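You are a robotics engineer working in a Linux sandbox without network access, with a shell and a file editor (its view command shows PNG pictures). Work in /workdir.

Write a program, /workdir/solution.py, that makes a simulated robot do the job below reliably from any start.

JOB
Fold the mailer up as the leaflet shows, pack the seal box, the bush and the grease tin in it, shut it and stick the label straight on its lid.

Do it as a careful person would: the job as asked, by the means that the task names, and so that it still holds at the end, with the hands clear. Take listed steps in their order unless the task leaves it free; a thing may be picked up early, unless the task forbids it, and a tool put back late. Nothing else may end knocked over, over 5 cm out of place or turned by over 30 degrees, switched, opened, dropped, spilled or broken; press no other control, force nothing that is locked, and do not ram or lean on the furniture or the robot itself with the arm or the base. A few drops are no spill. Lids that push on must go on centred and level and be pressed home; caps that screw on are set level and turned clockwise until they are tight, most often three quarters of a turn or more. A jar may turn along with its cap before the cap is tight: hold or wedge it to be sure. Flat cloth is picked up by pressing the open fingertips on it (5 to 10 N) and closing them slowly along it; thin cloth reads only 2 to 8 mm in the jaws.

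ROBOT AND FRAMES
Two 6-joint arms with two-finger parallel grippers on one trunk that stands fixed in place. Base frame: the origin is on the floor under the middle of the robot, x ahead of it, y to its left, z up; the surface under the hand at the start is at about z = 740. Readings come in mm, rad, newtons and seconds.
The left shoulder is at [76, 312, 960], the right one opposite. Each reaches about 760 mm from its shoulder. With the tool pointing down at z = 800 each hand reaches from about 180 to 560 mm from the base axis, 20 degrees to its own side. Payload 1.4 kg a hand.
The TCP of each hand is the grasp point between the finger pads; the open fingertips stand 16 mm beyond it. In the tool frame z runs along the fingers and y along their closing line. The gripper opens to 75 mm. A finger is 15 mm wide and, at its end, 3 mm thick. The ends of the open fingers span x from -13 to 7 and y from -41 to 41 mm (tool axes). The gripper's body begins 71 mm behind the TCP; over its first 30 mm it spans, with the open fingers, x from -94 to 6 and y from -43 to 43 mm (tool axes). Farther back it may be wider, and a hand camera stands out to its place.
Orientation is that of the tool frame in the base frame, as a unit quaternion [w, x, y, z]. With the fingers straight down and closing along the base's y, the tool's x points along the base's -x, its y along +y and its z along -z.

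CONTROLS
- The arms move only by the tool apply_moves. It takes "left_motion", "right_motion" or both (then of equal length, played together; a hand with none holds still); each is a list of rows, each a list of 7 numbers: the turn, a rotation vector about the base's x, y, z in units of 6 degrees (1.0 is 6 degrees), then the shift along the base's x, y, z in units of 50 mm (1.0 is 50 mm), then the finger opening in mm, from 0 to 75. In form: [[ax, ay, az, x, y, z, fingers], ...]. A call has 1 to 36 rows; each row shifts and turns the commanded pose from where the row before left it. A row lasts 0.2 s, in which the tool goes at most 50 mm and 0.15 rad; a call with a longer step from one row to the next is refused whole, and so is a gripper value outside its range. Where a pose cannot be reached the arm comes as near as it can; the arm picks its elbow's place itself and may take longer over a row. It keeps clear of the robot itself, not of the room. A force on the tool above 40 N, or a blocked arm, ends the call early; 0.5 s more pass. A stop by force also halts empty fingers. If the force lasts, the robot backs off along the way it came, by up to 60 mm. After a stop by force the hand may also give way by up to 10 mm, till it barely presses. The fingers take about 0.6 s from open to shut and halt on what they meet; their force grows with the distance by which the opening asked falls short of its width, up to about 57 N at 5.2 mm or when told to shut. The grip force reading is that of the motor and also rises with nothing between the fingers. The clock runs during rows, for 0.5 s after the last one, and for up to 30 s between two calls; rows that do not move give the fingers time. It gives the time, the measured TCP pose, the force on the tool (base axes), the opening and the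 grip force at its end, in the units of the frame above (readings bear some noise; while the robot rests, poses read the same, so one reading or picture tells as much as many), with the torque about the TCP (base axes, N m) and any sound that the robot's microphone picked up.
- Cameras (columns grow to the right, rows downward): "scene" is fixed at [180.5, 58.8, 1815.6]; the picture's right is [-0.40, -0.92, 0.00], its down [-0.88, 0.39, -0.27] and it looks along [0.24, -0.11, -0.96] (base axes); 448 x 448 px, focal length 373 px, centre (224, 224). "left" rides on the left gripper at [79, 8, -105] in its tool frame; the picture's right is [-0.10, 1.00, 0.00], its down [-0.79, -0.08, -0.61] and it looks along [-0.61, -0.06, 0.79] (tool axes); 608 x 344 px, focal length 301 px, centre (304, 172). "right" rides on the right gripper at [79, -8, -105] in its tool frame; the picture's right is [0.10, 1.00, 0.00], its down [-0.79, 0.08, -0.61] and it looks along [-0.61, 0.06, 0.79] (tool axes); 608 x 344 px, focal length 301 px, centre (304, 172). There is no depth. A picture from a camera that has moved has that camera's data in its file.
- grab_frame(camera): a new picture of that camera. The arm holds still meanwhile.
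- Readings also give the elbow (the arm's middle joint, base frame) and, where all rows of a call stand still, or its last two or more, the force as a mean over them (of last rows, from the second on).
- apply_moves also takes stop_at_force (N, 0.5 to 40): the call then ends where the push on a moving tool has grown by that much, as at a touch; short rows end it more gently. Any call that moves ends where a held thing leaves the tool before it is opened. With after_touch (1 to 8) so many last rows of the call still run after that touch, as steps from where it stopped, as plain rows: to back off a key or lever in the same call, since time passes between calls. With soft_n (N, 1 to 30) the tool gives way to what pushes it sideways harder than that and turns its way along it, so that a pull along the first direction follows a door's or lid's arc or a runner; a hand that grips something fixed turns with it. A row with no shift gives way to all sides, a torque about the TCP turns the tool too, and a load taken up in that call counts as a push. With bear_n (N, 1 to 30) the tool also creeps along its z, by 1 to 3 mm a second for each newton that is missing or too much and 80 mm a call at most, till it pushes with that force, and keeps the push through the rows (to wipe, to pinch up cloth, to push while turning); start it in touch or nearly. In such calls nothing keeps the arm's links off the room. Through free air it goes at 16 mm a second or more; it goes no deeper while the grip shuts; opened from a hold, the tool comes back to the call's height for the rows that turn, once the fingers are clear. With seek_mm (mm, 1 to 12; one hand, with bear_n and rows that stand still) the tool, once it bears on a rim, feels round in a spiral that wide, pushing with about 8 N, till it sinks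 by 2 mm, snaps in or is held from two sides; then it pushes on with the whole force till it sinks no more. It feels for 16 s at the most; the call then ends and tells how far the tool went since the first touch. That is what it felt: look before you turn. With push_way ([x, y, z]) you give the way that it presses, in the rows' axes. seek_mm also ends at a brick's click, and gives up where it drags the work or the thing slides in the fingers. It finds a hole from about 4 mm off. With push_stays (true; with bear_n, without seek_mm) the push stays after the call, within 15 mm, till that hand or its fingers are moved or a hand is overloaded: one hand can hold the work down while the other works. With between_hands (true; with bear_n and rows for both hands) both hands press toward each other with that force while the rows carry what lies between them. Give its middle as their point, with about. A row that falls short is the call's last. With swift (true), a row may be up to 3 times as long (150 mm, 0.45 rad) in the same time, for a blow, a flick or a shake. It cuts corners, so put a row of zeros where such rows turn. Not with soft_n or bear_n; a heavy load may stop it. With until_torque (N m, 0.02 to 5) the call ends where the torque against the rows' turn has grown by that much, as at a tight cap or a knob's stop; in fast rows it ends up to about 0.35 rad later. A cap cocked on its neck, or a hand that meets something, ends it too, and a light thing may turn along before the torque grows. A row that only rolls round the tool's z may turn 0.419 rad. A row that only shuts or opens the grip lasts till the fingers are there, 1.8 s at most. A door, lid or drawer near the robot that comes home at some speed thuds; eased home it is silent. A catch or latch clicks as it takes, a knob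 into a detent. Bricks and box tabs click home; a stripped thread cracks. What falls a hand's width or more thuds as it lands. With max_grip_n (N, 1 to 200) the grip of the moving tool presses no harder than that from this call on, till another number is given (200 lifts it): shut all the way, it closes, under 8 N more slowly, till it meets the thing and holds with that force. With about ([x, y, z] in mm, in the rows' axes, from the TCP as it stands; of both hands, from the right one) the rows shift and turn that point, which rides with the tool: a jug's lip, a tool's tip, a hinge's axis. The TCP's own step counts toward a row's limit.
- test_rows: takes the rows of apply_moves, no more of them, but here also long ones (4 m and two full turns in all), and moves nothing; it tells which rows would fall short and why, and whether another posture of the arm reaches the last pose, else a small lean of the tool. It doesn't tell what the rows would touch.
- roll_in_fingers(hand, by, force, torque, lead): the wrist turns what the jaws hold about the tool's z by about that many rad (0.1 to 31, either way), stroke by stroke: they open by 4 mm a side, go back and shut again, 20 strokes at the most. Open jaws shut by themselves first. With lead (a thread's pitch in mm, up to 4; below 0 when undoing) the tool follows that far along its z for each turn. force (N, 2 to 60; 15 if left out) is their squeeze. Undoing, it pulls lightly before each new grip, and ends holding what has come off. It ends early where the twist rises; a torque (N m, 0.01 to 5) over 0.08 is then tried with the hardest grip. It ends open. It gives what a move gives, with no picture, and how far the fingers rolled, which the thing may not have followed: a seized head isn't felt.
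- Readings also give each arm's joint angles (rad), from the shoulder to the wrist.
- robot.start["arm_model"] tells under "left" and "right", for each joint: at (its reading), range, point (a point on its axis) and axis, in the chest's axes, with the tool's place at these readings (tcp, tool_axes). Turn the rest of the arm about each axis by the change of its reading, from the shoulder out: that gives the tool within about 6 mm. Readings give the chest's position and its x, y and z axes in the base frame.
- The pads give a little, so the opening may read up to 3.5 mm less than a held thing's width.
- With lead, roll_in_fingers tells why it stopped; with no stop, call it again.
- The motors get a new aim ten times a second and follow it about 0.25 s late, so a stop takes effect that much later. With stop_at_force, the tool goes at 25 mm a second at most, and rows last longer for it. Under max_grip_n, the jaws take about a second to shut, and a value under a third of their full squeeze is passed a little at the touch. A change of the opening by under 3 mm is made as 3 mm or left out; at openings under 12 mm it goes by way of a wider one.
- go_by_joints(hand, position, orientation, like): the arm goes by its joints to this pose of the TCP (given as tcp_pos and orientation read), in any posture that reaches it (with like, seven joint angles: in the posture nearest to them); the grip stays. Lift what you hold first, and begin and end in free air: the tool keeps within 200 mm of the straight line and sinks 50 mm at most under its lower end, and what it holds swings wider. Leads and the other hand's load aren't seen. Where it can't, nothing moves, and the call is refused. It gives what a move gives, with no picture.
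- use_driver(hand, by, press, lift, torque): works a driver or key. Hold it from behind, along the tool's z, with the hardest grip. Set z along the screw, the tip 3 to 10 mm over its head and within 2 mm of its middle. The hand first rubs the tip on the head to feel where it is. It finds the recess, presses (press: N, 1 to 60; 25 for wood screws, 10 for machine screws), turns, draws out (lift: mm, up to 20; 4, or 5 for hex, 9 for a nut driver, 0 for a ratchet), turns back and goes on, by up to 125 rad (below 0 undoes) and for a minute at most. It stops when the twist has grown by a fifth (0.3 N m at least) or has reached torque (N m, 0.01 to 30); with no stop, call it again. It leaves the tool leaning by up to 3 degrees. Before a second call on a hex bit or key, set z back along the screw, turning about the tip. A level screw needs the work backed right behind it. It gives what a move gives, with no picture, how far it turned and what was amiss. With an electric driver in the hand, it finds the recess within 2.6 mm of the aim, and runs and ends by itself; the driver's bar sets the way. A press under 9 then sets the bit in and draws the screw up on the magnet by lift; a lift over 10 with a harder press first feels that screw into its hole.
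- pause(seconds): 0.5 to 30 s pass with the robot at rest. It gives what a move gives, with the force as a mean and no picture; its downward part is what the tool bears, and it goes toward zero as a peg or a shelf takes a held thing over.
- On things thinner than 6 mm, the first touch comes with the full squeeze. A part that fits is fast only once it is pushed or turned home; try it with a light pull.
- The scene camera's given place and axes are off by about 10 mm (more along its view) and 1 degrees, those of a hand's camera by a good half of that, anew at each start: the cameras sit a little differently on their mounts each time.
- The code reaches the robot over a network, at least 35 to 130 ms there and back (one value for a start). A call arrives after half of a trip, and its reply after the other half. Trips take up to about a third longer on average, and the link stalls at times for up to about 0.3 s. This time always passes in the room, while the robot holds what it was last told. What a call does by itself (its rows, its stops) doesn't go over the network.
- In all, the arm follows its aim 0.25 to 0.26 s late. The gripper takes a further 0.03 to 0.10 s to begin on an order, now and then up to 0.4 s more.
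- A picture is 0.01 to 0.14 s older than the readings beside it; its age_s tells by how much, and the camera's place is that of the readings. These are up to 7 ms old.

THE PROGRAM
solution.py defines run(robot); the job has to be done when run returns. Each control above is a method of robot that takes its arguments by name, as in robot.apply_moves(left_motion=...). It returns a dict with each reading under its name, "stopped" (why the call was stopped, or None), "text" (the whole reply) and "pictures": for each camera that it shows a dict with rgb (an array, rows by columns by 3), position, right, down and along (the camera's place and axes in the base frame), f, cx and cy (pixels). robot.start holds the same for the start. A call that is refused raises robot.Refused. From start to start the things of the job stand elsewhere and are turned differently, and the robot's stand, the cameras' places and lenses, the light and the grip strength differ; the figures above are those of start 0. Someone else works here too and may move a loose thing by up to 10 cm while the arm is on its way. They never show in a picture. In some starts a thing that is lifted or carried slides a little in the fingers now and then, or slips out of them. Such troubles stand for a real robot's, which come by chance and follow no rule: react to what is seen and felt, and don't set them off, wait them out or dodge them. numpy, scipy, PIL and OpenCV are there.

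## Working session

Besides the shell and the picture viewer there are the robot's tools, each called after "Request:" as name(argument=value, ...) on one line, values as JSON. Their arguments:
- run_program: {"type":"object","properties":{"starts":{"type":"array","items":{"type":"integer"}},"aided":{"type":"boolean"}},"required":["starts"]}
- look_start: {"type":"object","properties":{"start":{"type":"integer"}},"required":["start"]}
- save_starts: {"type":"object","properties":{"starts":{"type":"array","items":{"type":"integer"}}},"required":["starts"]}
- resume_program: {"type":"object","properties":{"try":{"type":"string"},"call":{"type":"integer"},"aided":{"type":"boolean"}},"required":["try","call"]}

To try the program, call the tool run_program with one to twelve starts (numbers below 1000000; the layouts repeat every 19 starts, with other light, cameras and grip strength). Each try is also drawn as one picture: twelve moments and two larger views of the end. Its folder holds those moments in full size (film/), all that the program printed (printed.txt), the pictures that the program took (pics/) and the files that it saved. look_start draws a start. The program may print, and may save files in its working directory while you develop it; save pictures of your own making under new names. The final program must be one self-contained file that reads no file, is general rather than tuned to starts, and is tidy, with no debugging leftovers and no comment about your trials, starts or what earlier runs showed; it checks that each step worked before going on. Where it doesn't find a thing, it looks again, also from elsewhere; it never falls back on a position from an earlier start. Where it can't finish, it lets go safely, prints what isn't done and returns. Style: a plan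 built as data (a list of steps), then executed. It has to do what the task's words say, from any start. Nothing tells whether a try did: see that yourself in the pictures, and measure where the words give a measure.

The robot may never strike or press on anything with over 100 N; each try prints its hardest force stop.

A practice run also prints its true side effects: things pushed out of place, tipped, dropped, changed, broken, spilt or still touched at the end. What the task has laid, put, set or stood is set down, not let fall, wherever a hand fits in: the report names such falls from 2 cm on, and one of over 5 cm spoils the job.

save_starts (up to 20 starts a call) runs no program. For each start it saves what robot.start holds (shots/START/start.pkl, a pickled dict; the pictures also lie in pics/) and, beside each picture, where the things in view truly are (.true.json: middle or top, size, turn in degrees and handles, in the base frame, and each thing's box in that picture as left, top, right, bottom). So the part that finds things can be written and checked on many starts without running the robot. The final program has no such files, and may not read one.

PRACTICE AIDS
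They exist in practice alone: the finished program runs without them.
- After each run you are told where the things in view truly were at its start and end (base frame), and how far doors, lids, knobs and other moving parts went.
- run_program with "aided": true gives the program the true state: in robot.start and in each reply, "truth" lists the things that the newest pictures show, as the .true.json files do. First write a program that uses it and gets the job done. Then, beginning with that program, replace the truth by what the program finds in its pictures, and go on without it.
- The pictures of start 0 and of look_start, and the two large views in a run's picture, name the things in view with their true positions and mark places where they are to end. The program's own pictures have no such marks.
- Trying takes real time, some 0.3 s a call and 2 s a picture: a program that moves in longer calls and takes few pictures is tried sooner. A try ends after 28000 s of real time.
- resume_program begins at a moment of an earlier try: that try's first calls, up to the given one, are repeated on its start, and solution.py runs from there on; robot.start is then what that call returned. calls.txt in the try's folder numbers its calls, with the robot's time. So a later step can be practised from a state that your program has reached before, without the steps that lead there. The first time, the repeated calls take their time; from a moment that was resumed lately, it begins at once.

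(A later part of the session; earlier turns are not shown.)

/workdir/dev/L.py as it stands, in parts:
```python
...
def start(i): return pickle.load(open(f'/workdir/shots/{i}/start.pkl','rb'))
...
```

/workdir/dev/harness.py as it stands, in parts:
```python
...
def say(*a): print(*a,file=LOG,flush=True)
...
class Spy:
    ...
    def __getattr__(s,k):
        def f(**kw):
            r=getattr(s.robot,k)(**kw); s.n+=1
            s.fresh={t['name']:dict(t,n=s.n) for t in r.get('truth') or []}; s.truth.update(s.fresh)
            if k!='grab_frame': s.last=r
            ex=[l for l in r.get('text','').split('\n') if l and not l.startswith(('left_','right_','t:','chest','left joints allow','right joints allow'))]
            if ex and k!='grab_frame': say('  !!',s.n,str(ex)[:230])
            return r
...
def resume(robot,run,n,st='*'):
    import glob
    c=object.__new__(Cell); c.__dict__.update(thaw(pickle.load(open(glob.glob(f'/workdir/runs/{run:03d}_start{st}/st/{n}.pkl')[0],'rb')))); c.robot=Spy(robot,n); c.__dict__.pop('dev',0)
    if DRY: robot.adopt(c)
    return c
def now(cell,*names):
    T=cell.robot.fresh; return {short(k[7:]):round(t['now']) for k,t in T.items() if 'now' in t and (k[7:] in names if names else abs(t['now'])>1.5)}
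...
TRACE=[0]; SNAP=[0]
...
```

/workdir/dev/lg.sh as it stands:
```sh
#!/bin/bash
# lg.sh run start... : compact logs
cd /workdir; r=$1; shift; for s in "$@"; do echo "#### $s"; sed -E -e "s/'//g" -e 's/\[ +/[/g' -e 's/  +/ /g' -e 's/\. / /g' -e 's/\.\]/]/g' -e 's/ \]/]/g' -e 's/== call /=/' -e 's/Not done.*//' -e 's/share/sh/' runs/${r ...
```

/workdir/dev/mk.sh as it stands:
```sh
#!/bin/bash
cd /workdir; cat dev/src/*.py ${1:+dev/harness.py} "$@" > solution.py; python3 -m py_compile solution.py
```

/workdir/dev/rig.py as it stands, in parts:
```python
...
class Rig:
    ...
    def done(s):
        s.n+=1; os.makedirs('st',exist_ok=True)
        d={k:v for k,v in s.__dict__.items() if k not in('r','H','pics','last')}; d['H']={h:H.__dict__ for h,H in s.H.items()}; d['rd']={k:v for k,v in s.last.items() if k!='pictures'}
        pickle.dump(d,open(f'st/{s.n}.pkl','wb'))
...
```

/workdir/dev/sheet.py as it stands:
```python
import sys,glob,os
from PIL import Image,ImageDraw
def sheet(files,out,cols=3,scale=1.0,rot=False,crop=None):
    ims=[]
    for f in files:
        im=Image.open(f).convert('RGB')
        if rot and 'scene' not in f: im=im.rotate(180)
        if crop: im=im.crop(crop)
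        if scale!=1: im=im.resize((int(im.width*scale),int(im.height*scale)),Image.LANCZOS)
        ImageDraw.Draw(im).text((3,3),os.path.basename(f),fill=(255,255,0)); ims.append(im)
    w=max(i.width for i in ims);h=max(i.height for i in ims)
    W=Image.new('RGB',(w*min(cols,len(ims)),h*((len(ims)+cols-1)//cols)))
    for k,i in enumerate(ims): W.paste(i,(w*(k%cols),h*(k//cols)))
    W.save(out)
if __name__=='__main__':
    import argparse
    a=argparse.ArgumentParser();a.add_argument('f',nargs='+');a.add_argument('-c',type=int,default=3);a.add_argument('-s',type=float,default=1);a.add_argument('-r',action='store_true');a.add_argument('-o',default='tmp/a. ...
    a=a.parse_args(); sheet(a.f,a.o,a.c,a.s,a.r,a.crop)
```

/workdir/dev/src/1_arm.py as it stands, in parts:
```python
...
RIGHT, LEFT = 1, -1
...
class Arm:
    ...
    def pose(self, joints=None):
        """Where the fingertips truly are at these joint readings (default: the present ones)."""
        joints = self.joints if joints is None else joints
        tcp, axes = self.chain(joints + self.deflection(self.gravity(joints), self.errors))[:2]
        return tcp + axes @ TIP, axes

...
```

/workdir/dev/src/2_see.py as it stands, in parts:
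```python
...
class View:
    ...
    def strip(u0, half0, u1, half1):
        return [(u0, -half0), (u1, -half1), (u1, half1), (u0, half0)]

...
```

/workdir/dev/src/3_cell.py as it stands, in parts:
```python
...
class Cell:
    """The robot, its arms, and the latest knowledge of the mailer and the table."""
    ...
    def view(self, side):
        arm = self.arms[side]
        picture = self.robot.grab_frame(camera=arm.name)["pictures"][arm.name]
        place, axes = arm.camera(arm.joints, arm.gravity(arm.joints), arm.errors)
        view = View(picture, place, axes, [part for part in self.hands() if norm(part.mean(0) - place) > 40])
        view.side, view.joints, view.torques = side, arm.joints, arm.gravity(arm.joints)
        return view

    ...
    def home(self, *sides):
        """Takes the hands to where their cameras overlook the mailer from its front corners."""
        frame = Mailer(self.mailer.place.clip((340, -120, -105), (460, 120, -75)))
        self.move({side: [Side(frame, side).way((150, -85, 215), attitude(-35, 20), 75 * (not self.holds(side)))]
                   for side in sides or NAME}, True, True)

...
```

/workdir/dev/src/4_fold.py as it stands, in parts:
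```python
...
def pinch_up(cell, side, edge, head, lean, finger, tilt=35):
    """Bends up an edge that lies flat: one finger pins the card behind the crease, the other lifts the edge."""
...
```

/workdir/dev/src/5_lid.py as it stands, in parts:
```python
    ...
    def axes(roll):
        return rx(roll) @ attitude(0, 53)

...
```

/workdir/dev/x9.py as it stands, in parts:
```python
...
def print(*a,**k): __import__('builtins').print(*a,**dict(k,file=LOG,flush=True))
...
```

```bash
cd /workdir; sed -i "s/| awk/| grep -v -E -e '^ !! [0-9]+ .stops so far: [0-9]+.$' -e 'raised in .carry' | sed -E 's, out of reach. approached as far as the arm can: row [0-9]+,,; s/the commanded pose.*//; s/send:[0-9]+, move:[0-9]+, //' | awk/" dev/lg.sh; dev/lg.sh 067 9
```

```text
#### 9
off [-7.6 -3.8 -0.5]
=49 t=84 ready
 60 aside seal box [578 309 132] [340 420 205]
 71 aside grease tin [561 226 135] [560 420 205]
 72 go (1,) [22, 22]
 aim r [2 -0.1 -0.9] 0.1
 84 at [346 -47 -99] err [-1.9 1.2 0.1] sh 0.99 bw=-99/-0 
=84 t=169 bend the back wall up FAILED
 85 go (1,) [22, 22]
 aim r [2.5 2.5 -0.2] 0.3
 97 at [350 -48 -99] err [-1.9 1.4 0.5] sh 0.99 bw=-99/-0 
=97 t=194 bend the back wall up FAILED
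 98 go (1,) [22, 22]
 aim r [3.3 2 0.3] 0.3
 110 at [352 -49 -99] err [-2.3 2.1 0.6] sh 0.99 bw=-99/-0 
=110 t=220 bend the back wall up FAILED
 111 go (1,) [22, 22]
 aim r [3.2 2.2 -0.3] 0.3
 125 at [350 -49 -99] err [-2.2 1.8 0.3] sh 0.99 bw=-99/11 
=125 t=250 bend the back wall up ok
 126 go (-1,) [20, 0]
 136 at [348 -48 -98] err [-0.9 2 0.4] sh 0.98 bw=-99/40 rlw=-99/-2 llw=-99/10 
=136 t=278 lift the back wall ok
 137 go (-1,) [16, 0]
 153 at [348 -48 -98] err [-0.7 1.8 0.5] sh 0.95 bw=-99/81 llw=11/11 
=153 t=323 crease the back wall ok
 153 slide [340 -50 -98] [402 -130 -108]
 162 at [395 -101 -99] err [-0.2 1.6 -0] sh 0.96 
 163 go (1,) [42, -15]
 aim r [-0.2 -0.1 -0.2] 0.1
 176 at [392 -100 -100] err [-1.5 0.5 0.7] sh 0.98 fw=-99/5 
=176 t=368 bend the front wall up FAILED
 177 go (1,) [41, -7]
 aim r [-0.9 0.3 0] 0.1
 !! 187 ["right hand out of reach, approached as far as the arm can: row 1 (row 1: the arm cant take that pose from this posture; short by 0.0 mm and 0.07 rad)"]
 raised in [send:895, move:874, pinch_up:1086, attempt:2049]
bend the front wall up: an arm fell short
 192 at [392 -103 -99] err [-1.8 0.5 -0] sh 0.97 fw=14/14 
=192 t=398 bend the front wall up ok
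 192 slide [382 -107 -100] [402 -130 -108]
 201 at [409 -118 -103] err [-2 1 0.6] sh 0.95 
 202 go (-1,) [0, 33]
 224 at [409 -117 -103] err [0.6 1.6 1.1] sh 0.83 fw=-99/83 
=224 t=459 crease the front wall ok
 225 go (1,) [10]
 242 at [409 -118 -103] err [-0.8 2.9 0.9] sh 0.86 bw=-99/60 rbe=99/99 
=242 t=494 fold the right back ear in ok
 242 slide [400 -119 -103] [414 -25 -90]
 251 at [422 -49 -102] err [6.6 -6 -0.4] sh 0.85 fw=71/82 FIX
 251 slide [421 -59 -103] [414 -25 -90]
 260 at [418 -22 -101] err [-0.4 -0.1 0.1] sh 0.97 
 260 slide [410 -26 -101] [402 5 -90]
 269 at [413 7 -100] err [0.7 -0.8 -0.1] sh 0.96 
 269 slide [407 2 -101] [402 5 -90]
 278 at [412 7 -100] err [1.9 -0.2 0.4] sh 0.97 
 278 slide [407 2 -100] [402 5 -90]
 287 at [411 7 -99] err [1.5 -0.2 -0.3] sh 0.96 
 287 slide [405 2 -100] [402 5 -90]
 296 at [411 7 -99] err [1 -0.1 -0.2] sh 0.96 
 296 slide [405 3 -100] [402 5 -90]
 305 at [410 7 -99] err [1.5 0.3 -0.1] sh 0.97 
 305 slide [404 3 -100] [402 5 -90]
 314 at [410 7 -99] err [0.4 -0.4 0.1] sh 0.96 
 314 slide [403 2 -99] [402 5 -90]
 323 at [410 7 -99] err [-0.2 0.2 0.2] sh 0.97 
 raised in [make_room:1971, make_room:2221, attempt:2049, attempt:2218, carry_out:2063, run:2078]
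fold the right front ear in: the mailer does not go where there is room for the step
 327 at [410 7 -99] err [-8 2.2 0.8] sh 0.93 fw=-99/84 rfe=0/-5 
=327 t=643 fold the right front ear in FAILED
 327 slide [395 5 -99] [402 5 -90]
 336 at [416 6 -96] err [0.1 -0.7 -0.2] sh 0.83 fw=67/81 FIX
 337 go (1,) [25]
 354 at [416 6 -96] err [-1.8 1.8 -0.1] sh 0.97 fw=-99/62 rfe=94/95 
=354 t=691 fold the right front ear in ok
 354 slide [407 3 -97] [402 5 -90]
 363 at [415 6 -96] err [-2.7 0.8 0.2] sh 0.95 fw=61/62 
 363 slide [405 2 -96] [402 5 -90]
 372 at [414 6 -96] err [-2.5 1.1 0.3] sh 0.96 
 372 slide [404 3 -96] [402 5 -90]
 381 at [414 7 -96] err [-2.7 -0 0.5] sh 0.95 
 381 slide [404 3 -96] [402 5 -90]
 390 at [413 7 -96] err [-2 0.2 0.5] sh 0.96 
 390 slide [404 3 -96] [402 5 -90]
 399 at [413 7 -96] err [-2.6 0.4 0.6] sh 0.96 
 399 slide [403 3 -96] [402 5 -90]
 408 at [413 7 -95] err [-2.6 0.3 -0.4] sh 0.94 
 408 slide [403 3 -96] [402 5 -90]
 417 at [412 7 -95] err [-2 0.8 -0.4] sh 0.95 
 417 slide [403 3 -96] [402 5 -90]
 426 at [413 7 -95] err [-2.7 1.1 -0.3] sh 0.95 
 426 slide [403 4 -96] [402 5 -90]
 435 at [412 7 -95] err [-2.1 1 -0.3] sh 0.95 
 raised in [make_room:1971, make_room:2221, attempt:2049, attempt:2218, carry_out:2063, run:2078]
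fold the left back ear in: the mailer does not go where there is room for the step
 439 at [412 7 -95] err [-1.9 2.4 -0.1] sh 0.96 bw=-99/67 lbe=-99/-1 
=439 t=834 fold the left back ear in FAILED
 439 slide [403 5 -96] [402 5 -90]
 448 at [412 7 -95] err [-1.9 0.9 -0.2] sh 0.95 
 448 slide [403 3 -96] [402 5 -90]
 457 at [412 7 -95] err [-2.1 1 -0.2] sh 0.96 
 457 slide [403 4 -96] [402 5 -90]
 466 at [412 8 -95] err [-1.8 0 -0.2] sh 0.96 
 466 slide [403 4 -96] [402 5 -90]
 475 at [412 7 -95] err [-2.6 1.2 -0.1] sh 0.95 
 475 slide [402 4 -96] [402 5 -90]
 484 at [412 7 -95] err [-2.6 0.8 -0.1] sh 0.95 
 484 slide [402 3 -96] [402 5 -90]
 493 at [412 8 -95] err [-2.9 0.3 -0.1] sh 0.95 
 493 slide [402 4 -96] [402 5 -90]
 502 at [412 7 -95] err [-2.7 0.7 0] sh 0.95 
 502 slide [402 3 -95] [402 5 -90]
 511 at [412 7 -95] err [-2.6 1 0] sh 0.95 
 511 slide [402 4 -95] [402 5 -90]
 520 at [411 8 -95] err [-1.9 0.5 0.1] sh 0.95 
 raised in [make_room:1971, make_room:2221, attempt:2049, attempt:2218, carry_out:2063, run:2078]
fold the left back ear in: the mailer does not go where there is room for the step
 524 at [411 8 -95] err [-2.1 0.6 0.2] sh 0.96 bw=-99/67 lbe=-99/-2 
=524 t=977 fold the left back ear in FAILED
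 524 slide [402 4 -95] [402 5 -90]
 533 at [412 7 -95] err [-2.6 0.5 0.2] sh 0.96 
 533 slide [402 3 -95] [402 5 -90]
 542 at [411 8 -95] err [-2 0.8 0.4] sh 0.95 
 542 slide [402 4 -95] [402 5 -90]
 551 at [412 8 -95] err [-2.8 0.2 0.5] sh 0.96 
 551 slide [402 4 -95] [402 5 -90]
 560 at [411 8 -95] err [-2 0.5 0.5] sh 0.95 
 560 slide [402 4 -95] [402 5 -90]
 569 at [412 8 -94] err [-2.4 0.1 -0.3] sh 0.95 
 569 slide [402 4 -95] [402 5 -90]
 578 at [412 8 -94] err [-3 0.3 -0.3] sh 0.96 
 578 slide [402 4 -95] [402 5 -90]
 587 at [412 8 -94] err [-2.6 0.6 -0.2] sh 0.95 
 587 slide [402 4 -95] [402 5 -90]
 596 at [412 8 -94] err [-2.9 0.2 -0.2] sh 0.95 
 596 slide [402 4 -95] [402 5 -90]
 605 at [412 8 -94] err [-3 0.1 -0.1] sh 0.95 
 raised in [make_room:1971, make_room:2221, attempt:2049, attempt:2218, carry_out:2063, run:2078]
fold the left back ear in: the mailer does not go where there is room for the step
 609 at [412 8 -94] err [-2.8 1.2 0] sh 0.95 bw=-99/67 lbe=-99/-2 
=609 t=1118 fold the left back ear in FAILED
 609 slide [402 5 -94] [402 5 -90]
 618 at [412 8 -94] err [-2.6 0.1 -0.1] sh 0.95 
 618 slide [402 4 -95] [402 5 -90]
 627 at [412 8 -94] err [-2.7 0.3 -0] sh 0.95 
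 627 slide [402 4 -95] [402 5 -90]
 636 at [411 8 -94] err [-2 0.1 0.1] sh 0.94 
 636 slide [402 4 -94] [402 5 -90]
 645 at [414 12 -94] err [-2.8 0.7 0.4] sh 0.94 
 645 slide [404 8 -94] [402 5 -90]
 654 at [413 11 -93] err [-2.2 1.2 -0.3] sh 0.94 
 655 go (-1,) [12]
 672 at [413 12 -93] err [-1.9 1.4 -0.3] sh 0.96 bw=-99/64 lbe=98/99 
=672 t=1229 fold the left back ear in ok
 672 slide [404 9 -94] [426 -25 -96]
 681 at [432 -14 -93] err [-1.8 1 0.2] sh 0.98 
 682 go (-1,) [29]
 699 at [432 -14 -93] err [-2.3 1.9 0.3] sh 0.97 fw=-99/60 lfe=96/95 
=699 t=1276 fold the left front ear in ok
 700 go (1,) [48]
 719 at [431 -11 -93] err [-0.2 2.2 0.3] sh 0.94 row=49/65 rwt=8/-4 riw=1/-7 FIX
=719 t=1317 raise the right outer wall ok
 720 go (1,) [29]
 aim l [2.1 1.8 -2.4] 0.3
 !! 742 [heard: click, click]
 749 at [432 -8 -92] err [-0.2 0 0.5] sh 0.88 fw=-99/87 bw=-99/88 row=90/91 rwt=81/51 riw=98/37 FIX
=749 t=1370 roll the right inner wall in ok click
 750 go (-1,) [51]
 772 at [422 -16 -93] err [15.9 4.1 -1.1] sh 0.46 llw=-2/9 low=49/-11 liw=1/-12 FIX
=772 t=1416 raise the left outer wall ok
 773 go (-1,) [45]
 !! 796 [heard: click, click]
 !! 799 [stops so far: 1, the hardest at 40 N, stopped in row 2 (right hand): the force on the tool passed its limit at 40 N (the readings are from after the stop); the c
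 raised in [send:895, move:874, free_front_wall:1249, roll_side:1332]
roll the left inner wall in: stopped in row 2 (right hand): the force on the tool passed its limit at 40 N (the readings are from after the stop); the commanded pose is n
 !! 800 [stops so far: 1, the hardest at 40 N]
 !! 801 [stops so far: 1, the hardest at 40 N]
 !! 802 [stops so far: 1, the hardest at 40 N]
 805 at [411 -30 -95] err [0.4 2.5 -0.1] sh 0.74 fw=89/76 bw=-99/90 rwt=83/66 low=90/63 lwt=85/73 liw=95/9 FIX
=805 t=1468 roll the left inner wall in ok click
 !! 806 [stops so far: 1, the hardest at 40 N]
 806 go (seal box,) [46]
 !! 807 [stops so far: 1, the hardest at 40 N]
 !! 808 [stops so far: 1, the hardest at 40 N]
 !! 810 [stops so far: 1, the hardest at 40 N]
 !! 811 [stops so far: 1, the hardest at 40 N]
 !! 812 [stops so far: 1, the hardest at 40 N]
 !! 813 [stops so far: 1, the hardest at 40 N]
 raised in [check_grip:949, pick:1580, pack:1637, attempt:2049, attempt:2218, carry_out:2063]
pack the seal box: the seal box is not in the fingers
 !! 814 [stops so far: 1, the hardest at 40 N]
 !! 815 [stops so far: 1, the hardest at 40 N]
 818 at [411 -30 -95] err [9.5 0.2 0.2] sh 0.6 lwt=85/66 FIX
=818 t=1494 pack the seal box FAILED
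 !! 819 [stops so far: 1, the hardest at 40 N]
 819 go (seal box,) [46]
 !! 820 [stops so far: 1, the hardest at 40 N]
 !! 821 [stops so far: 1, the hardest at 40 N]
 !! 823 [stops so far: 1, the hardest at 40 N]
 !! 825 [stops so far: 1, the hardest at 40 N]
 !! 827 [stops so far: 1, the hardest at 40 N]
 !! 829 [stops so far: 1, the hardest at 40 N]
 !! 830 [stops so far: 1, the hardest at 40 N]
 !! 832 [stops so far: 1, the hardest at 40 N]
 !! 833 [stops so far: 1, the hardest at 40 N]
 !! 834 [stops so far: 1, the hardest at 40 N]
 !! 835 [stops so far: 1, the hardest at 40 N]
 !! 836 [stops so far: 1, the hardest at 40 N]
 aim l [-2.9 7.6 -0.9] 0.4
 !! 838 [stops so far: 1, the hardest at 40 N]
 !! 839 [stops so far: 1, the hardest at 40 N]
 !! 840 [stops so far: 1, the hardest at 40 N]
 !! 841 [stops so far: 1, the hardest at 40 N]
 844 at [411 -30 -95] err [-0.2 2.2 0.1] sh 0.87 rwt=83/66 FIX
 !! 845 [stops so far: 1, the hardest at 40 N]
 !! 846 [stops so far: 1, the hardest at 40 N]
=847 t=1544 pack the seal box ok
 !! 848 [stops so far: 1, the hardest at 40 N]
 848 go (grease tin,) [71]
 !! 849 [stops so far: 1, the hardest at 40 N]
 !! 850 [stops so far: 1, the hardest at 40 N]
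 !! 852 [stops so far: 1, the hardest at 40 N]
 !! 853 [stops so far: 1, the hardest at 40 N]
 !! 854 [stops so far: 1, the hardest at 40 N]
 !! 855 [stops so far: 1, the hardest at 40 N]
 !! 856 [stops so far: 1, the hardest at 40 N]
 aim l [0.3 -0.6 -0.5] 0.5
 !! 858 [stops so far: 1, the hardest at 40 N]
 !! 859 [stops so far: 1, the hardest at 40 N]
 !! 860 [stops so far: 1, the hardest at 40 N]
 !! 861 [stops so far: 1, the hardest at 40 N]
 864 at [411 -28 -96] err [-1.2 2.4 0.6] sh 0.87 lwt=85/67 FIX
 !! 865 [stops so far: 1, the hardest at 40 N]
 !! 866 [stops so far: 1, the hardest at 40 N]
=867 t=1584 pack the grease tin ok
 !! 868 [stops so far: 1, the hardest at 40 N]
 868 go (bush,) [68]
 !! 869 [stops so far: 1, the hardest at 40 N]
 !! 870 [stops so far: 1, the hardest at 40 N]
 !! 872 [stops so far: 1, the hardest at 40 N]
 !! 873 [stops so far: 1, the hardest at 40 N]
 !! 874 [stops so far: 1, the hardest at 40 N]
 !! 875 [stops so far: 1, the hardest at 40 N]
 !! 876 [stops so far: 1, the hardest at 40 N]
 aim l [1 -0.2 -1.1] 0.2
 !! 878 [stops so far: 1, the hardest at 40 N]
 !! 879 [stops so far: 1, the hardest at 40 N]
 !! 880 [stops so far: 1, the hardest at 40 N]
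 !! 881 [stops so far: 1, the hardest at 40 N]
 884 at [411 -28 -96] err [-0.7 1.7 0.5] sh 0.87 rwt=83/65 FIX
 !! 885 [stops so far: 1, the hardest at 40 N]
 !! 886 [stops so far: 1, the hardest at 40 N]
 !! 888 [stops so far: 1, the hardest at 40 N]
 !! 890 [stops so far: 1, the hardest at 40 N]
 !! 892 [stops so far: 1, the hardest at 40 N]
 !! 894 [stops so far: 1, the hardest at 40 N]
=895 t=1635 pack the bush ok
 895 slide [403 -31 -96] [426 -25 -84]
 !! 896 [stops so far: 1, the hardest at 40 N]
 !! 897 [stops so far: 1, the hardest at 40 N]
 !! 898 [stops so far: 1, the hardest at 40 N]
 !! 899 [stops so far: 1, the hardest at 40 N]
 !! 900 [stops so far: 1, the hardest at 40 N]
 !! 901 [stops so far: 1, the hardest at 40 N]
 !! 902 [stops so far: 1, the hardest at 40 N]
 !! 903 [stops so far: 1, the hardest at 40 N]
 906 at [429 -25 -86] err [-0.2 2.2 0.3] sh 0.88 lwt=84/68 FIX
 !! 907 [stops so far: 1, the hardest at 40 N]
 907 go (1,) [26]
 !! 908 [stops so far: 1, the hardest at 40 N]
 !! 909 [stops so far: 1, the hardest at 40 N]
 !! 910 [stops so far: 1, the hardest at 40 N]
 !! 911 [stops so far: 1, the hardest at 40 N]
 !! 912 [stops so far: 1, the hardest at 40 N]
 !! 913 [stops so far: 1, the hardest at 40 N]
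 !! 914 [stops so far: 1, the hardest at 40 N]
 !! 915 [stops so far: 1, the hardest at 40 N]
 !! 916 [stops so far: 1, the hardest at 40 N]
 !! 917 [stops so far: 1, the hardest at 40 N]
 !! 918 [stops so far: 1, the hardest at 40 N]
 !! 919 [stops so far: 1, the hardest at 40 N]
 !! 920 [stops so far: 1, the hardest at 40 N]
 !! 921 [stops so far: 1, the hardest at 40 N]
 !! 922 [stops so far: 1, the hardest at 40 N]
 !! 923 [stops so far: 1, the hardest at 40 N]
 !! 924 [stops so far: 1, the hardest at 40 N]
 !! 925 [stops so far: 1, the hardest at 40 N]
 !! 926 [stops so far: 1, the hardest at 40 N]
 !! 927 [stops so far: 1, the hardest at 40 N]
 !! 928 [stops so far: 1, the hardest at 40 N]
 !! 929 [stops so far: 1, the hardest at 40 N]
 !! 930 [stops so far: 1, the hardest at 40 N]
 !! 931 [stops so far: 1, the hardest at 40 N]
 !! 932 [stops so far: 1, the hardest at 40 N]
 !! 933 [stops so far: 1, the hardest at 40 N]
 !! 934 [stops so far: 1, the hardest at 40 N]
 !! 935 [stops so far: 1, the hardest at 40 N]
 938 at [429 -25 -86] err [0.4 2 -0.1] sh 0.88 rlw=92/92 rwt=83/66 FIX
=938 t=1713 fold the right lid wing in ok
 !! 939 [stops so far: 1, the hardest at 40 N]
 939 go (-1,) [42]
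 !! 940 [stops so far: 1, the hardest at 40 N]
 !! 941 [stops so far: 1, the hardest at 40 N]
 !! 942 [stops so far: 1, the hardest at 40 N]
 !! 943 [stops so far: 1, the hardest at 40 N]
 !! 944 [stops so far: 1, the hardest at 40 N]
 !! 945 [stops so far: 1, the hardest at 40 N]
 !! 946 [stops so far: 1, the hardest at 40 N]
 !! 947 [stops so far: 1, the hardest at 40 N]
 !! 948 [stops so far: 1, the hardest at 40 N]
 !! 949 [stops so far: 1, the hardest at 40 N]
 !! 950 [stops so far: 1, the hardest at 40 N]
 !! 951 [stops so far: 1, the hardest at 40 N]
 !! 952 [stops so far: 1, the hardest at 40 N]
 !! 953 [stops so far: 1, the hardest at 40 N]
 !! 954 [stops so far: 1, the hardest at 40 N]
 !! 955 [stops so far: 1, the hardest at 40 N]
 !! 956 [stops so far: 1, the hardest at 40 N]
 !! 957 [stops so far: 1, the hardest at 40 N]
 !! 958 [stops so far: 1, the hardest at 40 N]
 !! 959 [stops so far: 1, the hardest at 40 N]
 !! 960 [stops so far: 1, the hardest at 40 N]
 !! 961 [stops so far: 1, the hardest at 40 N]
 !! 962 [stops so far: 1, the hardest at 40 N]
 !! 963 [stops so far: 1, the hardest at 40 N]
 !! 964 [stops so far: 1, the hardest at 40 N]
 !! 965 [stops so far: 1, the hardest at 40 N]
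 !! 966 [stops so far: 1, the hardest at 40 N]
 !! 967 [stops so far: 1, the hardest at 40 N]
 970 at [430 -23 -86] err [-0.3 0 -0.3] sh 0.88 llw=92/93 lwt=84/68 FIX
=970 t=1777 fold the left lid wing in ok
 !! 971 [stops so far: 1, the hardest at 40 N]
 971 go (-1,) [17, 38]
 !! 972 [stops so far: 1, the hardest at 40 N]
 !! 973 [stops so far: 1, the hardest at 40 N]
 !! 974 [stops so far: 1, the hardest at 40 N]
 !! 975 [stops so far: 1, the hardest at 40 N]
 !! 976 [stops so far: 1, the hardest at 40 N]
 !! 977 [stops so far: 1, the hardest at 40 N]
 !! 978 [stops so far: 1, the hardest at 40 N]
 !! 979 [stops so far: 1, the hardest at 40 N]
 !! 980 [stops so far: 1, the hardest at 40 N]
 !! 981 [stops so far: 1, the hardest at 40 N]
 !! 982 [stops so far: 1, the hardest at 40 N]
 !! 983 [stops so far: 1, the hardest at 40 N]
 !! 984 [stops so far: 1, the hardest at 40 N]
 !! 985 [stops so far: 1, the hardest at 40 N]
 !! 986 [stops so far: 1, the hardest at 40 N]
 !! 987 [stops so far: 1, the hardest at 40 N]
 !! 988 [stops so far: 1, the hardest at 40 N]
 !! 989 [stops so far: 1, the hardest at 40 N]
 992 at [432 -24 -87] err [-1.7 1 -0.2] sh 0.83 l=-16/-14 tf=69/89 rwt=83/67 FIX
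=992 t=1819 fold the tuck flap in ok
 !! 993 [stops so far: 1, the hardest at 40 N]
 993 go (-1,) [-5, 18]
 !! 994 [stops so far: 1, the hardest at 40 N]
 !! 995 [stops so far: 1, the hardest at 40 N]
 !! 996 [stops so far: 1, the hardest at 40 N]
 !! 997 [stops so far: 1, the hardest at 40 N]
 !! 998 [stops so far: 1, the hardest at 40 N]
 aim l [-8.7 -3.5 -2.5] -0.3
 !! 1000 [stops so far: 1, the hardest at 40 N]
 !! 1001 [stops so far: 1, the hardest at 40 N]
 !! 1002 [stops so far: 1, the hardest at 40 N]
 !! 1003 [stops so far: 1, the hardest at 40 N]
 !! 1004 [stops so far: 1, the hardest at 40 N]
 !! 1005 [stops so far: 1, the hardest at 40 N]
 !! 1006 [stops so far: 1, the hardest at 40 N]
 !! 1007 [stops so far: 1, the hardest at 40 N]
 !! 1008 [stops so far: 1, the hardest at 40 N]
 !! 1009 [stops so far: 1, the hardest at 40 N]
 !! 1010 [stops so far: 1, the hardest at 40 N]
 !! 1011 [stops so far: 1, the hardest at 40 N]
 !! 1012 [stops so far: 1, the hardest at 40 N]
 !! 1013 [stops so far: 1, the hardest at 40 N]
 !! 1014 [stops so far: 1, the hardest at 40 N]
 !! 1015 [stops so far: 1, the hardest at 40 N]
 !! 1016 [stops so far: 1, the hardest at 40 N]
 !! 1017 [stops so far: 1, the hardest at 40 N]
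 !! 1018 [stops so far: 1, the hardest at 40 N]
 !! 1019 [stops so far: 1, the hardest at 40 N]
 !! 1020 [stops so far: 1, the hardest at 40 N]
 !! 1021 [stops so far: 1, the hardest at 40 N]
 1024 at [433 -16 -82] err [-3.9 0.3 0.1] sh 0.9 bw=91/92 l=91/82 tf=88/89 lwt=84/69 FIX
=1024 t=1872 shut the lid ok
 !! 1025 [stops so far: 1, the hardest at 40 N]
 1025 go () [20]
 !! 1026 [stops so far: 1, the hardest at 40 N]
 !! 1027 [stops so far: 1, the hardest at 40 N]
 !! 1029 [stops so far: 1, the hardest at 40 N]
 !! 1030 [stops so far: 1, the hardest at 40 N]
 !! 1031 [stops so far: 1, the hardest at 40 N]
 !! 1032 [stops so far: 1, the hardest at 40 N]
 !! 1033 [stops so far: 1, the hardest at 40 N]
 !! 1034 [stops so far: 1, the hardest at 40 N]
 !! 1035 [stops so far: 1, the hardest at 40 N]
 !! 1036 [stops so far: 1, the hardest at 40 N]
 !! 1038 [stops so far: 1, the hardest at 40 N]
 !! 1039 [stops so far: 1, the hardest at 40 N]
 !! 1040 [stops so far: 1, the hardest at 40 N]
 !! 1041 [stops so far: 1, the hardest at 40 N]
 !! 1042 [stops so far: 1, the hardest at 40 N]
 !! 1043 [stops so far: 1, the hardest at 40 N]
 !! 1044 [stops so far: 1, the hardest at 40 N]
 !! 1045 [stops so far: 1, the hardest at 40 N]
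 !! 1046 [stops so far: 1, the hardest at 40 N]
 !! 1047 [stops so far: 1, the hardest at 40 N]
 !! 1048 [stops so far: 1, the hardest at 40 N]
 !! 1049 [stops so far: 1, the hardest at 40 N]
 !! 1050 [stops so far: 1, the hardest at 40 N]
 !! 1051 [stops so far: 1, the hardest at 40 N]
 !! 1055 [stops so far: 1, the hardest at 40 N]
 !! 1056 [stops so far: 1, the hardest at 40 N]
=1057 t=1954 stick the label on ok
 !! 1058 [stops so far: 1, the hardest at 40 N]sed: -e expression #1, char 162: unknown option to 's'
```

```bash
cd /workdir; cat > dev/lg.py <<'E'
#!/usr/bin/env python3
"""lg.py run start[:from[:to]] ... ; env G=regex keep, V=regex drop, N=max lines"""
import sys,re,os
for a in sys.argv[2:]:
    s,lo,hi=(a.split(':')+['',''])[:3]; n=0; out=[]
    for l in open(f'/workdir/runs/{int(sys.argv[1]):03d}_start{s}/log.txt'):
        l=l.replace("'",'').replace('"','').rstrip()
        for p,q in((r'stops so far: \d+(, the hardest at \d+ N)?,? ?',''),(r'\[ +','['),(' +',' '),(r'\.( |\])',r'\1'),(r' \]',']'),('== call ','='),('Not done.*',''),('share','sh'),(r' out of reach, approached as far as the arm can: row \d+',''),('; the commanded pose.*',''),(r'send:\d+, move:\d+, ',''),(r' \(the readings are.*',''),(r', (attempt|make_room|carry_out):.*',']'),(r'-99/','/'),('the ',''),(r'\b(\d+\.\d)\b(?=[^\[]*\])',lambda m:str(round(float(m[1])))),('-0\\b','0')): l=re.sub(p,q,l)
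        m=re.match(r' ?(=|!! )?(\d+)',l); n=int(m[2]) if m else n
        if re.search(r'^ !! \d+ \[\]|raised in .carry',l) or not int(lo or 0)<=n<=int(hi or 1e6): continue
        if re.search(os.environ.get('G','.'),l) and not re.search(os.environ.get('V','^$'),l): out.append(l.strip()[:int(os.environ.get('W',150))])
    N=int(os.environ.get('N',70)); print('####',s,f'({len(out)} lines)'*(len(out)>N)); print('\n'.join(out[:N]))
E
chmod +x dev/lg.py; rm dev/lg.sh; sed -i "s/'left joints allow','right joints allow'/'left joints allow','right joints allow','stops so far'/" dev/harness.py; V='aim| go ' N=75 dev/lg.py 67 0 5 16
```

```text
#### 0 
off [10 -6 -1]
=49 t=83 ready
60 aside seal box [555 316 172] [360 400 205]
71 aside grease tin [530 156 45] [520 420 205]
!! 78 [stopped in row 3 (left hand): held thing left tool
raised in [check_grip:949, move_aside:1628, move_aside:2225]
bend back wall up: bush is not in fingers
84 at [348 -16 -110] err [-1 1 0] sh 1.0 bw=/0
=84 t=164 bend back wall up FAILED
!! 94 [stopped in row 2 (right hand): force on tool passed its limit at 40 N
raised in [pinch_up:1082]
bend back wall up: stopped in row 2 (right hand): force on tool passed its limit at 40 N
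99 at [347 -15 -109] err [-2 0 0] sh 0.99 bw=/14
=99 t=189 bend back wall up ok
99 slide [355 -20 -110] [342 5 -96]
108 at [340 5 -106] err [0 1 0] sh 0.81 fw=0/14 FIX
119 aside seal box [360 400 205] [400 500 205]
!! 122 [stopped in row 21 (right hand): force on tool passed its limit at 40 N
raised in [lift_back_wall:1108]
lift back wall: stopped in row 21 (right hand): force on tool passed its limit at 40 N
128 at [339 4 -106] err [-2 1 0] sh 0.99 bw=/15 rlw=/-2 llw=/-2
=128 t=251 lift back wall FAILED
139 at [338 4 -106] err [-1 0 0] sh 1.0 bw=/43 rlw=10/9 llw=/-1
=139 t=279 lift back wall ok
139 slide [347 -1 -107] [390 20 -102]
148 at [375 22 -107] err [-1 0 0] sh 0.99
165 at [363 32 -112] err [0 0 0] sh 0.93 bw=/82
=165 t=340 crease back wall ok
180 at [361 33 -112] err [0 0 -1] sh 0.93 fw=/9
=180 t=367 bend front wall up ok
197 at [363 33 -112] err [-1 1 -1] sh 0.94 fw=/11
=197 t=407 crease front wall FAILED
215 at [364 33 -112] err [-1 1 -1] sh 0.94 fw=/10
=215 t=447 crease front wall FAILED
232 at [364 33 -112] err [-1 2 -1] sh 0.95 fw=/10
=232 t=487 crease front wall FAILED
249 at [365 34 -112] err [-1 0 -1] sh 0.93 fw=/11
=249 t=526 crease front wall FAILED
Stopped: four tries to crease front wall have failed
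#### 5 (93 lines)
off [-5 -2 0]
=49 t=83 ready
60 aside seal box [469 272 147] [440 480 205]
73 at [443 -51 -90] err [-1 -2 -1] sh 0.99 bw=/2
=73 t=147 bend back wall up FAILED
73 slide [436 -54 -91] [426 -40 -102]
82 at [433 -38 -94] err [0 -2 0] sh 0.99
97 at [434 -39 -93] err [0 -2 0] sh 0.99 bw=/13
=97 t=193 bend back wall up ok
97 slide [429 -42 -93] [426 -40 -102]
106 at [433 -36 -95] err [0 0 0] sh 0.91 fw=0/24 FIX
117 at [430 -36 -96] err [0 -1 0] sh 0.98 bw=/39 rlw=/10 llw=/-1
=117 t=237 lift back wall ok
117 slide [425 -38 -96] [426 -25 -102]
126 at [432 -22 -98] err [0 -1 0] sh 0.98
143 at [431 -22 -98] err [0 -2 0] sh 0.96 bw=/81 rlw=10/11
=143 t=299 crease back wall ok
158 at [430 -22 -98] err [0 -2 -1] sh 0.96 fw=/9
=158 t=327 bend front wall up ok
184 at [431 -23 -98] err [8 -2 -1] sh 0.83 fw=/95
=184 t=376 crease front wall ok
202 at [431 -23 -98] err [8 -1 -1] sh 0.85 bw=/67 rbe=100/101
=202 t=411 fold right back ear in ok
220 at [431 -23 -98] err [0 -1 -1] sh 0.99 fw=/67 rfe=93/93
=220 t=443 fold right front ear in ok
220 slide [426 -25 -99] [438 65 -84]
229 at [439 48 -97] err [0 -1 -1] sh 0.96 fw=68/68
229 slide [434 45 -98] [438 65 -84]
238 at [444 60 -95] err [-1 -1 -1] sh 0.98
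238 slide [438 57 -96] [438 65 -84]
247 at [444 63 -95] err [0 -2 0] sh 0.97
247 slide [439 60 -95] [438 65 -84]
256 at [443 66 -94] err [2 -2 -1] sh 0.98
256 slide [440 63 -95] [438 65 -84]
265 at [440 67 -93] err [1 -2 -1] sh 0.98
265 slide [436 63 -94] [438 65 -84]
274 at [448 63 -92] err [2 -1 -1] sh 0.99
274 slide [445 60 -93] [438 65 -84]
283 at [441 66 -90] err [-2 0 -1] sh 0.98
283 slide [434 65 -91] [438 65 -84]
292 at [436 67 -91] err [-2 -1 0] sh 0.98
292 slide [429 64 -91] [438 65 -84]
301 at [448 66 -88] err [-1 -1 0] sh 0.98
raised in [make_room:1971]
305 at [448 66 -88] err [-1 -1 0] sh 0.97 bw=/66 lbe=/-1
=305 t=601 fold left back ear in FAILED
305 slide [442 64 -89] [438 65 -84]
314 at [443 66 -87] err [-1 0 0] sh 0.98
314 slide [437 64 -87] [438 65 -84]
323 at [448 66 -86] err [-3 0 0] sh 0.98
323 slide [440 65 -86] [438 65 -84]
332 at [446 66 -85] err [-1 0 -1] sh 0.98
332 slide [440 65 -86] [438 65 -84]
341 at [442 67 -84] err [0 0 -1] sh 0.99
359 at [442 67 -84] err [0 -1 -1] sh 0.97 bw=/63 lbe=98/98
=359 t=700 fold left back ear in ok
377 at [442 67 -84] err [-1 -2 -1] sh 0.97 fw=/73 lfe=99/-3 FIX
=377 t=732 fold left front ear in ok
399 at [440 70 -84] err [3 0 -1] sh 0.94 row=50/48 rwt=6/-5 riw=1/12
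=399 t=777 raise right outer wall ok
!! 416 [stopped in row 5 (right hand): held thing left tool
!! 422 [stopped in row 4 (right hand): force on tool passed its limit at 40 N
raised in [latch_side:1349, roll_side:1330]
roll right inner wall in: stopped in row 4 (right hand): force on tool passed its limit at 40 N
428 at [444 70 -84] err [0 -1 0] sh 0.92 fw=/81 bw=/82 rlw=-2/0 row=90/92 rwt=76/-18 riw=103/69 FIX
=428 t=832 roll right inner wall in ok
450 at [440 51 -87] err [0 -1 0] sh 0.91 low=/49 lwt=8/-1 liw=1/12
=450 t=879 raise left outer wall ok
!! 487 [stopped in row 2 (left hand): force on tool passed its limit at 43 N
raised in [latch_side:1349, roll_side:1330]
roll left inner wall in: stopped in row 2 (left hand): force on tool passed its limit at 43 N
493 at [466 82 -61] err [8 14 -5] sh 0.45 fw=/108 bw=/91 tf=0/12 rwt=78/64 low=16/71 lwt=10/-15 liw=-1/98 FIX
=493 t=959 roll left inner wall in FAILED
493 slide [461 81 -61] [438 35 -84]
504 at [444 39 -84] err [15 -1 0] sh 0.7 FIX
#### 16 (101 lines)
off [8 0 0]
=49 t=85 ready
60 aside seal box [398 278 131] [540 440 205]
71 aside bush [485 132 108] [320 460 205]
86 at [353 -152 -95] err [-1 0 0] sh 0.99 bw=/10
=86 t=174 bend back wall up ok
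97 at [353 -152 -95] err [0 0 0] sh 0.98 bw=/40 rlw=/-1 llw=/9
=97 t=202 lift back wall ok
97 slide [362 -152 -95] [402 -85 -102]
106 at [390 -87 -101] err [0 0 -1] sh 1.0
123 at [389 -86 -102] err [0 0 0] sh 0.94 bw=/82 llw=10/11
=123 t=265 crease back wall ok
138 at [387 -86 -102] err [0 1 0] sh 0.98 fw=/9
=138 t=293 bend front wall up ok
161 at [388 -85 -102] err [4 0 0] sh 0.83 fw=/84
=161 t=339 crease front wall ok
179 at [388 -86 -102] err [1 1 0] sh 0.99 bw=/62 rbe=99/100
=179 t=375 fold right back ear in ok
179 slide [397 -85 -101] [426 50 -84]
188 at [416 28 -101] err [-1 1 0] sh 0.91 fw=70/70
206 at [416 28 -101] err [-2 1 0] sh 0.93 fw=/62 rfe=95/96
=206 t=425 fold right front ear in ok
206 slide [421 29 -101] [426 50 -84]
215 at [420 36 -100] err [-1 0 0] sh 0.96 fw=61/62
215 slide [427 35 -100] [426 50 -84]
224 at [421 50 -98] err [-4 0 0] sh 0.96
224 slide [424 50 -97] [426 50 -84]
233 at [424 47 -96] err [-4 0 0] sh 0.97
233 slide [428 47 -95] [426 50 -84]
242 at [422 48 -95] err [-4 1 0] sh 0.96
242 slide [425 48 -95] [426 50 -84]
251 at [428 44 -93] err [-4 2 0] sh 0.95
251 slide [432 45 -92] [426 50 -84]
260 at [424 46 -91] err [-3 1 0] sh 0.93
260 slide [429 46 -91] [426 50 -84]
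269 at [422 47 -91] err [-1 1 0] sh 0.93
269 slide [428 48 -91] [426 50 -84]
278 at [421 48 -90] err [-2 1 0] sh 0.94
278 slide [427 49 -90] [426 50 -84]
287 at [420 48 -90] err [-1 0 0] sh 0.93
raised in [make_room:1971]
291 at [420 48 -90] err [-2 2 0] sh 0.94 bw=/67 lbe=/-1
=291 t=571 fold left back ear in FAILED
291 slide [426 49 -90] [426 50 -84]
300 at [421 48 -90] err [-2 0 0] sh 0.93
300 slide [427 48 -90] [426 50 -84]
309 at [421 48 -90] err [-2 1 0] sh 0.93
309 slide [427 48 -90] [426 50 -84]
318 at [420 48 -90] err [-2 1 0] sh 0.93
318 slide [426 49 -90] [426 50 -84]
327 at [422 47 -89] err [-1 0 0] sh 0.92
327 slide [429 46 -89] [426 50 -84]
336 at [420 49 -88] err [0 0 -1] sh 0.94
336 slide [427 49 -88] [426 50 -84]
345 at [419 49 -88] err [-1 1 0] sh 0.92
345 slide [426 50 -88] [426 50 -84]
354 at [419 49 -88] err [-1 0 0] sh 0.93
354 slide [426 49 -88] [426 50 -84]
363 at [424 51 -87] err [-1 0 0] sh 0.93
363 slide [431 51 -87] [426 50 -84]
372 at [422 51 -86] err [-2 0 0] sh 0.93
raised in [make_room:1971]
376 at [422 51 -86] err [-2 1 0] sh 0.93 bw=/67 lbe=/-1
=376 t=713 fold left back ear in FAILED
394 at [422 51 -86] err [-2 0 0] sh 0.93 bw=/62 lbe=97/96
=394 t=748 fold left back ear in ok
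412 at [422 51 -86] err [-2 1 0] sh 0.93 fw=/61 lfe=94/95
=412 t=779 fold left front ear in ok
432 at [419 54 -86] err [0 2 0] sh 0.85 row=49/50 rwt=8/7 riw=1/-5
=432 t=821 raise right outer wall ok
!! 450 [stopped in row 5 (right hand): held thing left tool
!! 455 [heard: click, click]
462 at [420 57 -85] err [10 -5 -1] sh 0.65 fw=/107 bw=/88 row=90/109 rwt=80/34 riw=100/4 FIX
=462 t=875 roll right inner wall in ok click
!! 467 [right forearm leant on something, up to 7 N]
```

View /workdir/runs/067_start9/film.png

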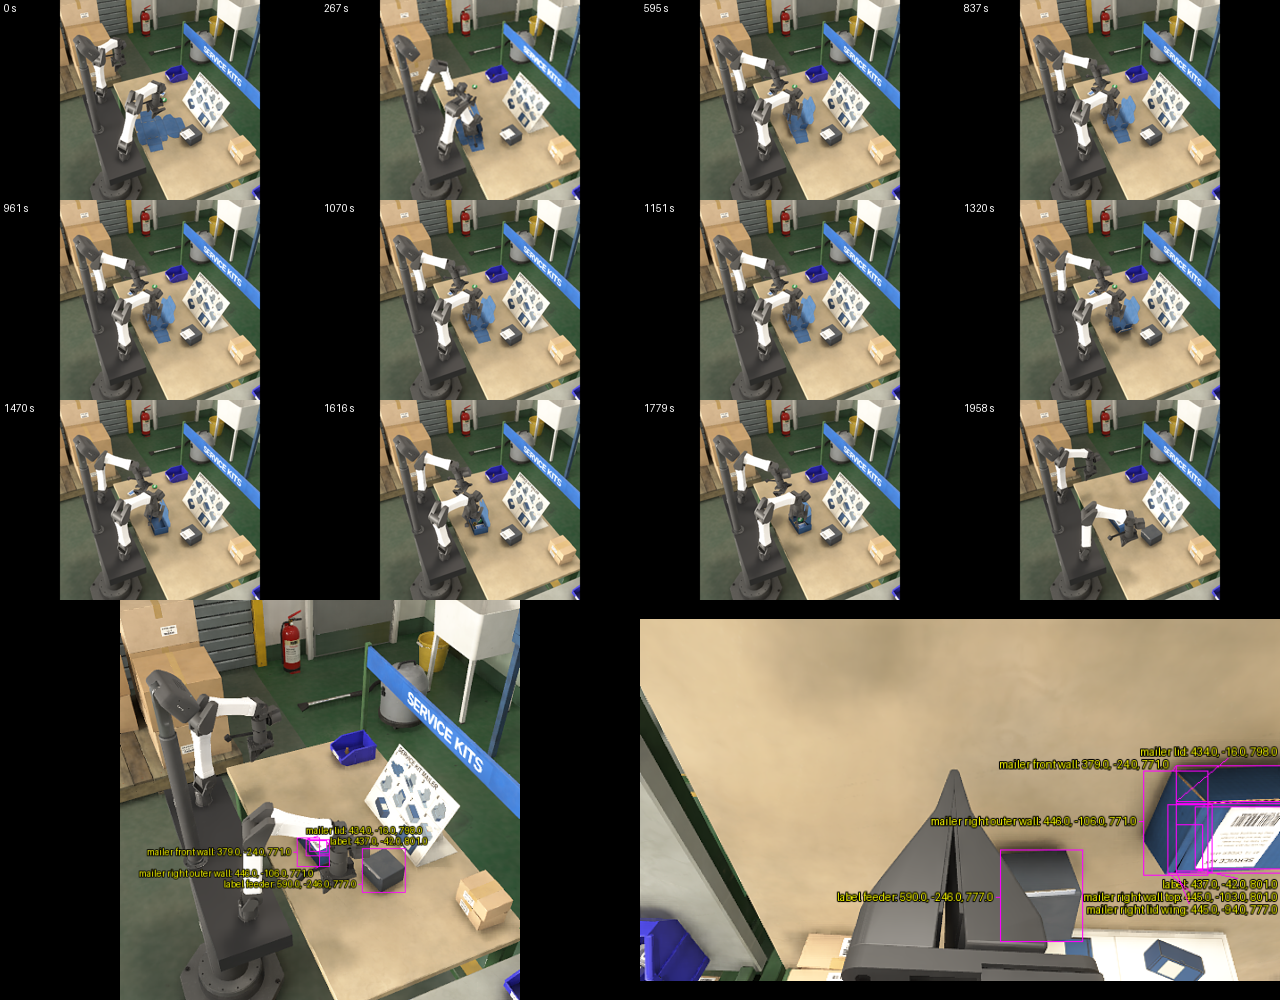

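```bash
cd /workdir; V='aim' N=26 W=130 dev/lg.py 67 5:505 16:463; G='aim' dev/lg.py 67 0 5 16 | tr '\n' ' '; python3 dev/sheet.py -c 3 -s 0.6 -r $(ls runs/067_start9/v/*.png | sort -V | tail -8 | grep -v scene)
```

```text
#### 5 
505 go (-1,) [52]
!! 506 [right forearm leant on something, up to 5 N,]
!! 509 [right forearm leant on something, up to 7 N, heard: click, click,]
raised in [move:869, raise_side:1310]
raise left outer wall: right hand cannot reach there
516 at [434 58 -77] err [12 0 -1] sh 0.64 l=-1/-13 rwt=81/65 llw=-13/-13 low=/60 liw=-1/-10 FIX
=516 t=1006 raise left outer wall ok click
517 go (-1,) [66]
!! 518 [right forearm leant on something, up to 8 N,]
558 at [432 59 -75] err [19 7 -1] sh 0.66 fw=/123 bw=/106 lfe=86/99 low=/58 lwt=10/-3 liw=0/87 FIX
=558 t=1084 roll left inner wall in FAILED
559 go (-1,) [65]
raised in [move:869, take_front_wall:1238, hold_front_wall:1243, roll_side:1324]
roll left inner wall in: right hand cannot reach there
563 at [432 59 -75] err [19 2 -1] sh 0.74 fw=/144 bw=/108 l=0/-18 rwt=83/65 low=/58 lwt=10/0 liw=0/94 FIX
=563 t=1088 roll left inner wall in FAILED
564 go (-1,) [65]
raised in [move:869, take_front_wall:1238, hold_front_wall:1243, roll_side:1324]
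roll left inner wall in: right hand cannot reach there
568 at [432 59 -75] err [20 3 -1] sh 0.77 fw=/120 bw=/106 l=0/-14 low=/70 lwt=10/-15 liw=0/98 FIX
=568 t=1091 roll left inner wall in FAILED
Stopped: four tries to roll left inner wall in have failed
#### 16 (31 lines)
463 go (-1,) [54]
!! 467 [right forearm leant on something, up to 7 N]
raised in [move:869, raise_side:1310]
raise left outer wall: right hand cannot reach there
474 at [435 83 -77] err [-2 1 -1] sh 0.86 llw=-16/-12 low=/-3 liw=/16
=474 t=901 raise left outer wall FAILED
475 go (-1,) [35]
!! 479 [right forearm leant on something, up to 11 N]
raised in [move:869, raise_side:1310]
raise left outer wall: right hand cannot reach there
486 at [443 105 -71] err [-1 1 0] sh 0.87 rwt=80/63 low=/-5 liw=/29 FIX
=486 t=928 raise left outer wall FAILED
486 slide [450 106 -71] [426 80 -78]
497 at [422 80 -79] err [-1 1 0] sh 0.87 lwt=0/-18 FIX
498 go (-1,) [39]
!! 499 [right forearm leant on something, up to 8 N]
!! 500 [right forearm leant on something, up to 5 N]
raised in [move:869, raise_side:1310]
raise left outer wall: right hand cannot reach there
509 at [437 97 -75] err [9 2 -1] sh 0.64 rwt=80/64 low=/-8 liw=/22 FIX
=509 t=974 raise left outer wall FAILED
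509 slide [444 97 -75] [426 80 -78]
520 at [424 80 -78] err [10 1 -1] sh 0.64 FIX
521 go (-1,) [40]
!! 522 [right forearm leant on something, up to 5 N]
!! 523 [right forearm leant on something, up to 11 N]
#### 0  aim r [2 2 -1] 0.1 aim r [-2 -3 0] 0.3 #### 5  aim r [2 -1 -2] 0.5 aim r [0 0 -1] 0.6 aim r [-1 0 0] 0.1 aim l [1 3 0] 0.0 #### 16  aim r [1 0 -2] 0.3 aim r [-2 0 0] 0.2 aim l [3 1 -6] 0.5 
```

View /workdir/tmp/a.png

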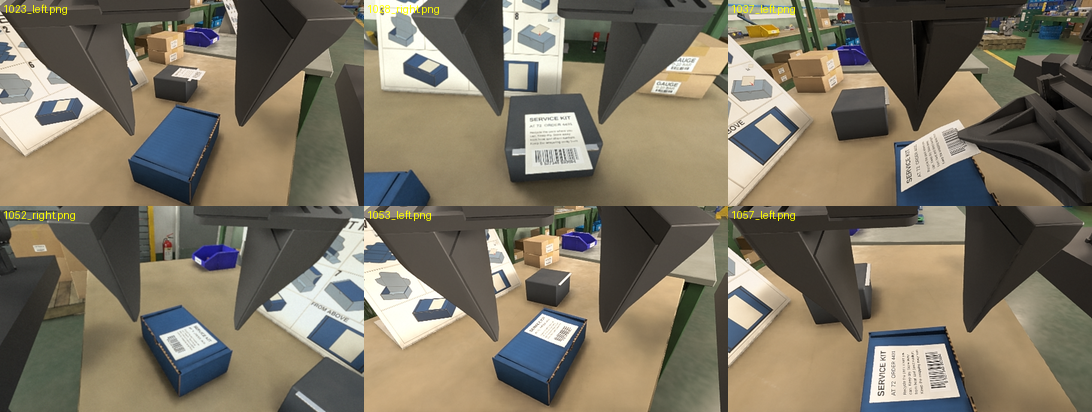

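```bash
cd /workdir; head -3 runs/067_start2/calls.txt; ls runs/067_start2 runs/067_start2/st; cat > dev/x10.py <<'E'
def tip_state(c,s,tag):
    a=c.arms[s]; c.view(s); M=c.mailer.axes.T; t,R=a.pose(); y=M@R[:,1]
    say(c.robot.n,tag,'tips',*[(M@(t+k*R[:,1]*a.width/2-c.mailer.origin)) for k in(1,-1)],'F',(M@a.force).round(),'w',a.width,'g',c.robot.last[a.name+'_grasp_force'],now(c))
def traced3(cell,paths,*a,**k):
    _plain(cell,paths,*a,**k)
    if TRACE[0]:
        for s in paths: tip_state(cell,s,'')
Cell.move=traced3
@guard
def run(robot):
    c=resume(robot,67,49,2); c.home(); TRACE[0]=1
    pinch_up(c,LEFT,(96, 110.3), 0, -2, -1)
E
dev/mk.sh dev/x10.py
```

```text
1 2.8 s apply_moves
2 3.0 s grab_frame
3 4.4 s apply_moves
runs/067_start2:
calls.txt
film
film.png
log.txt
pics
printed.txt
solution.py
st
v

runs/067_start2/st:
49.pkl
60.pkl
73.pkl
85.pkl
97.pkl
```

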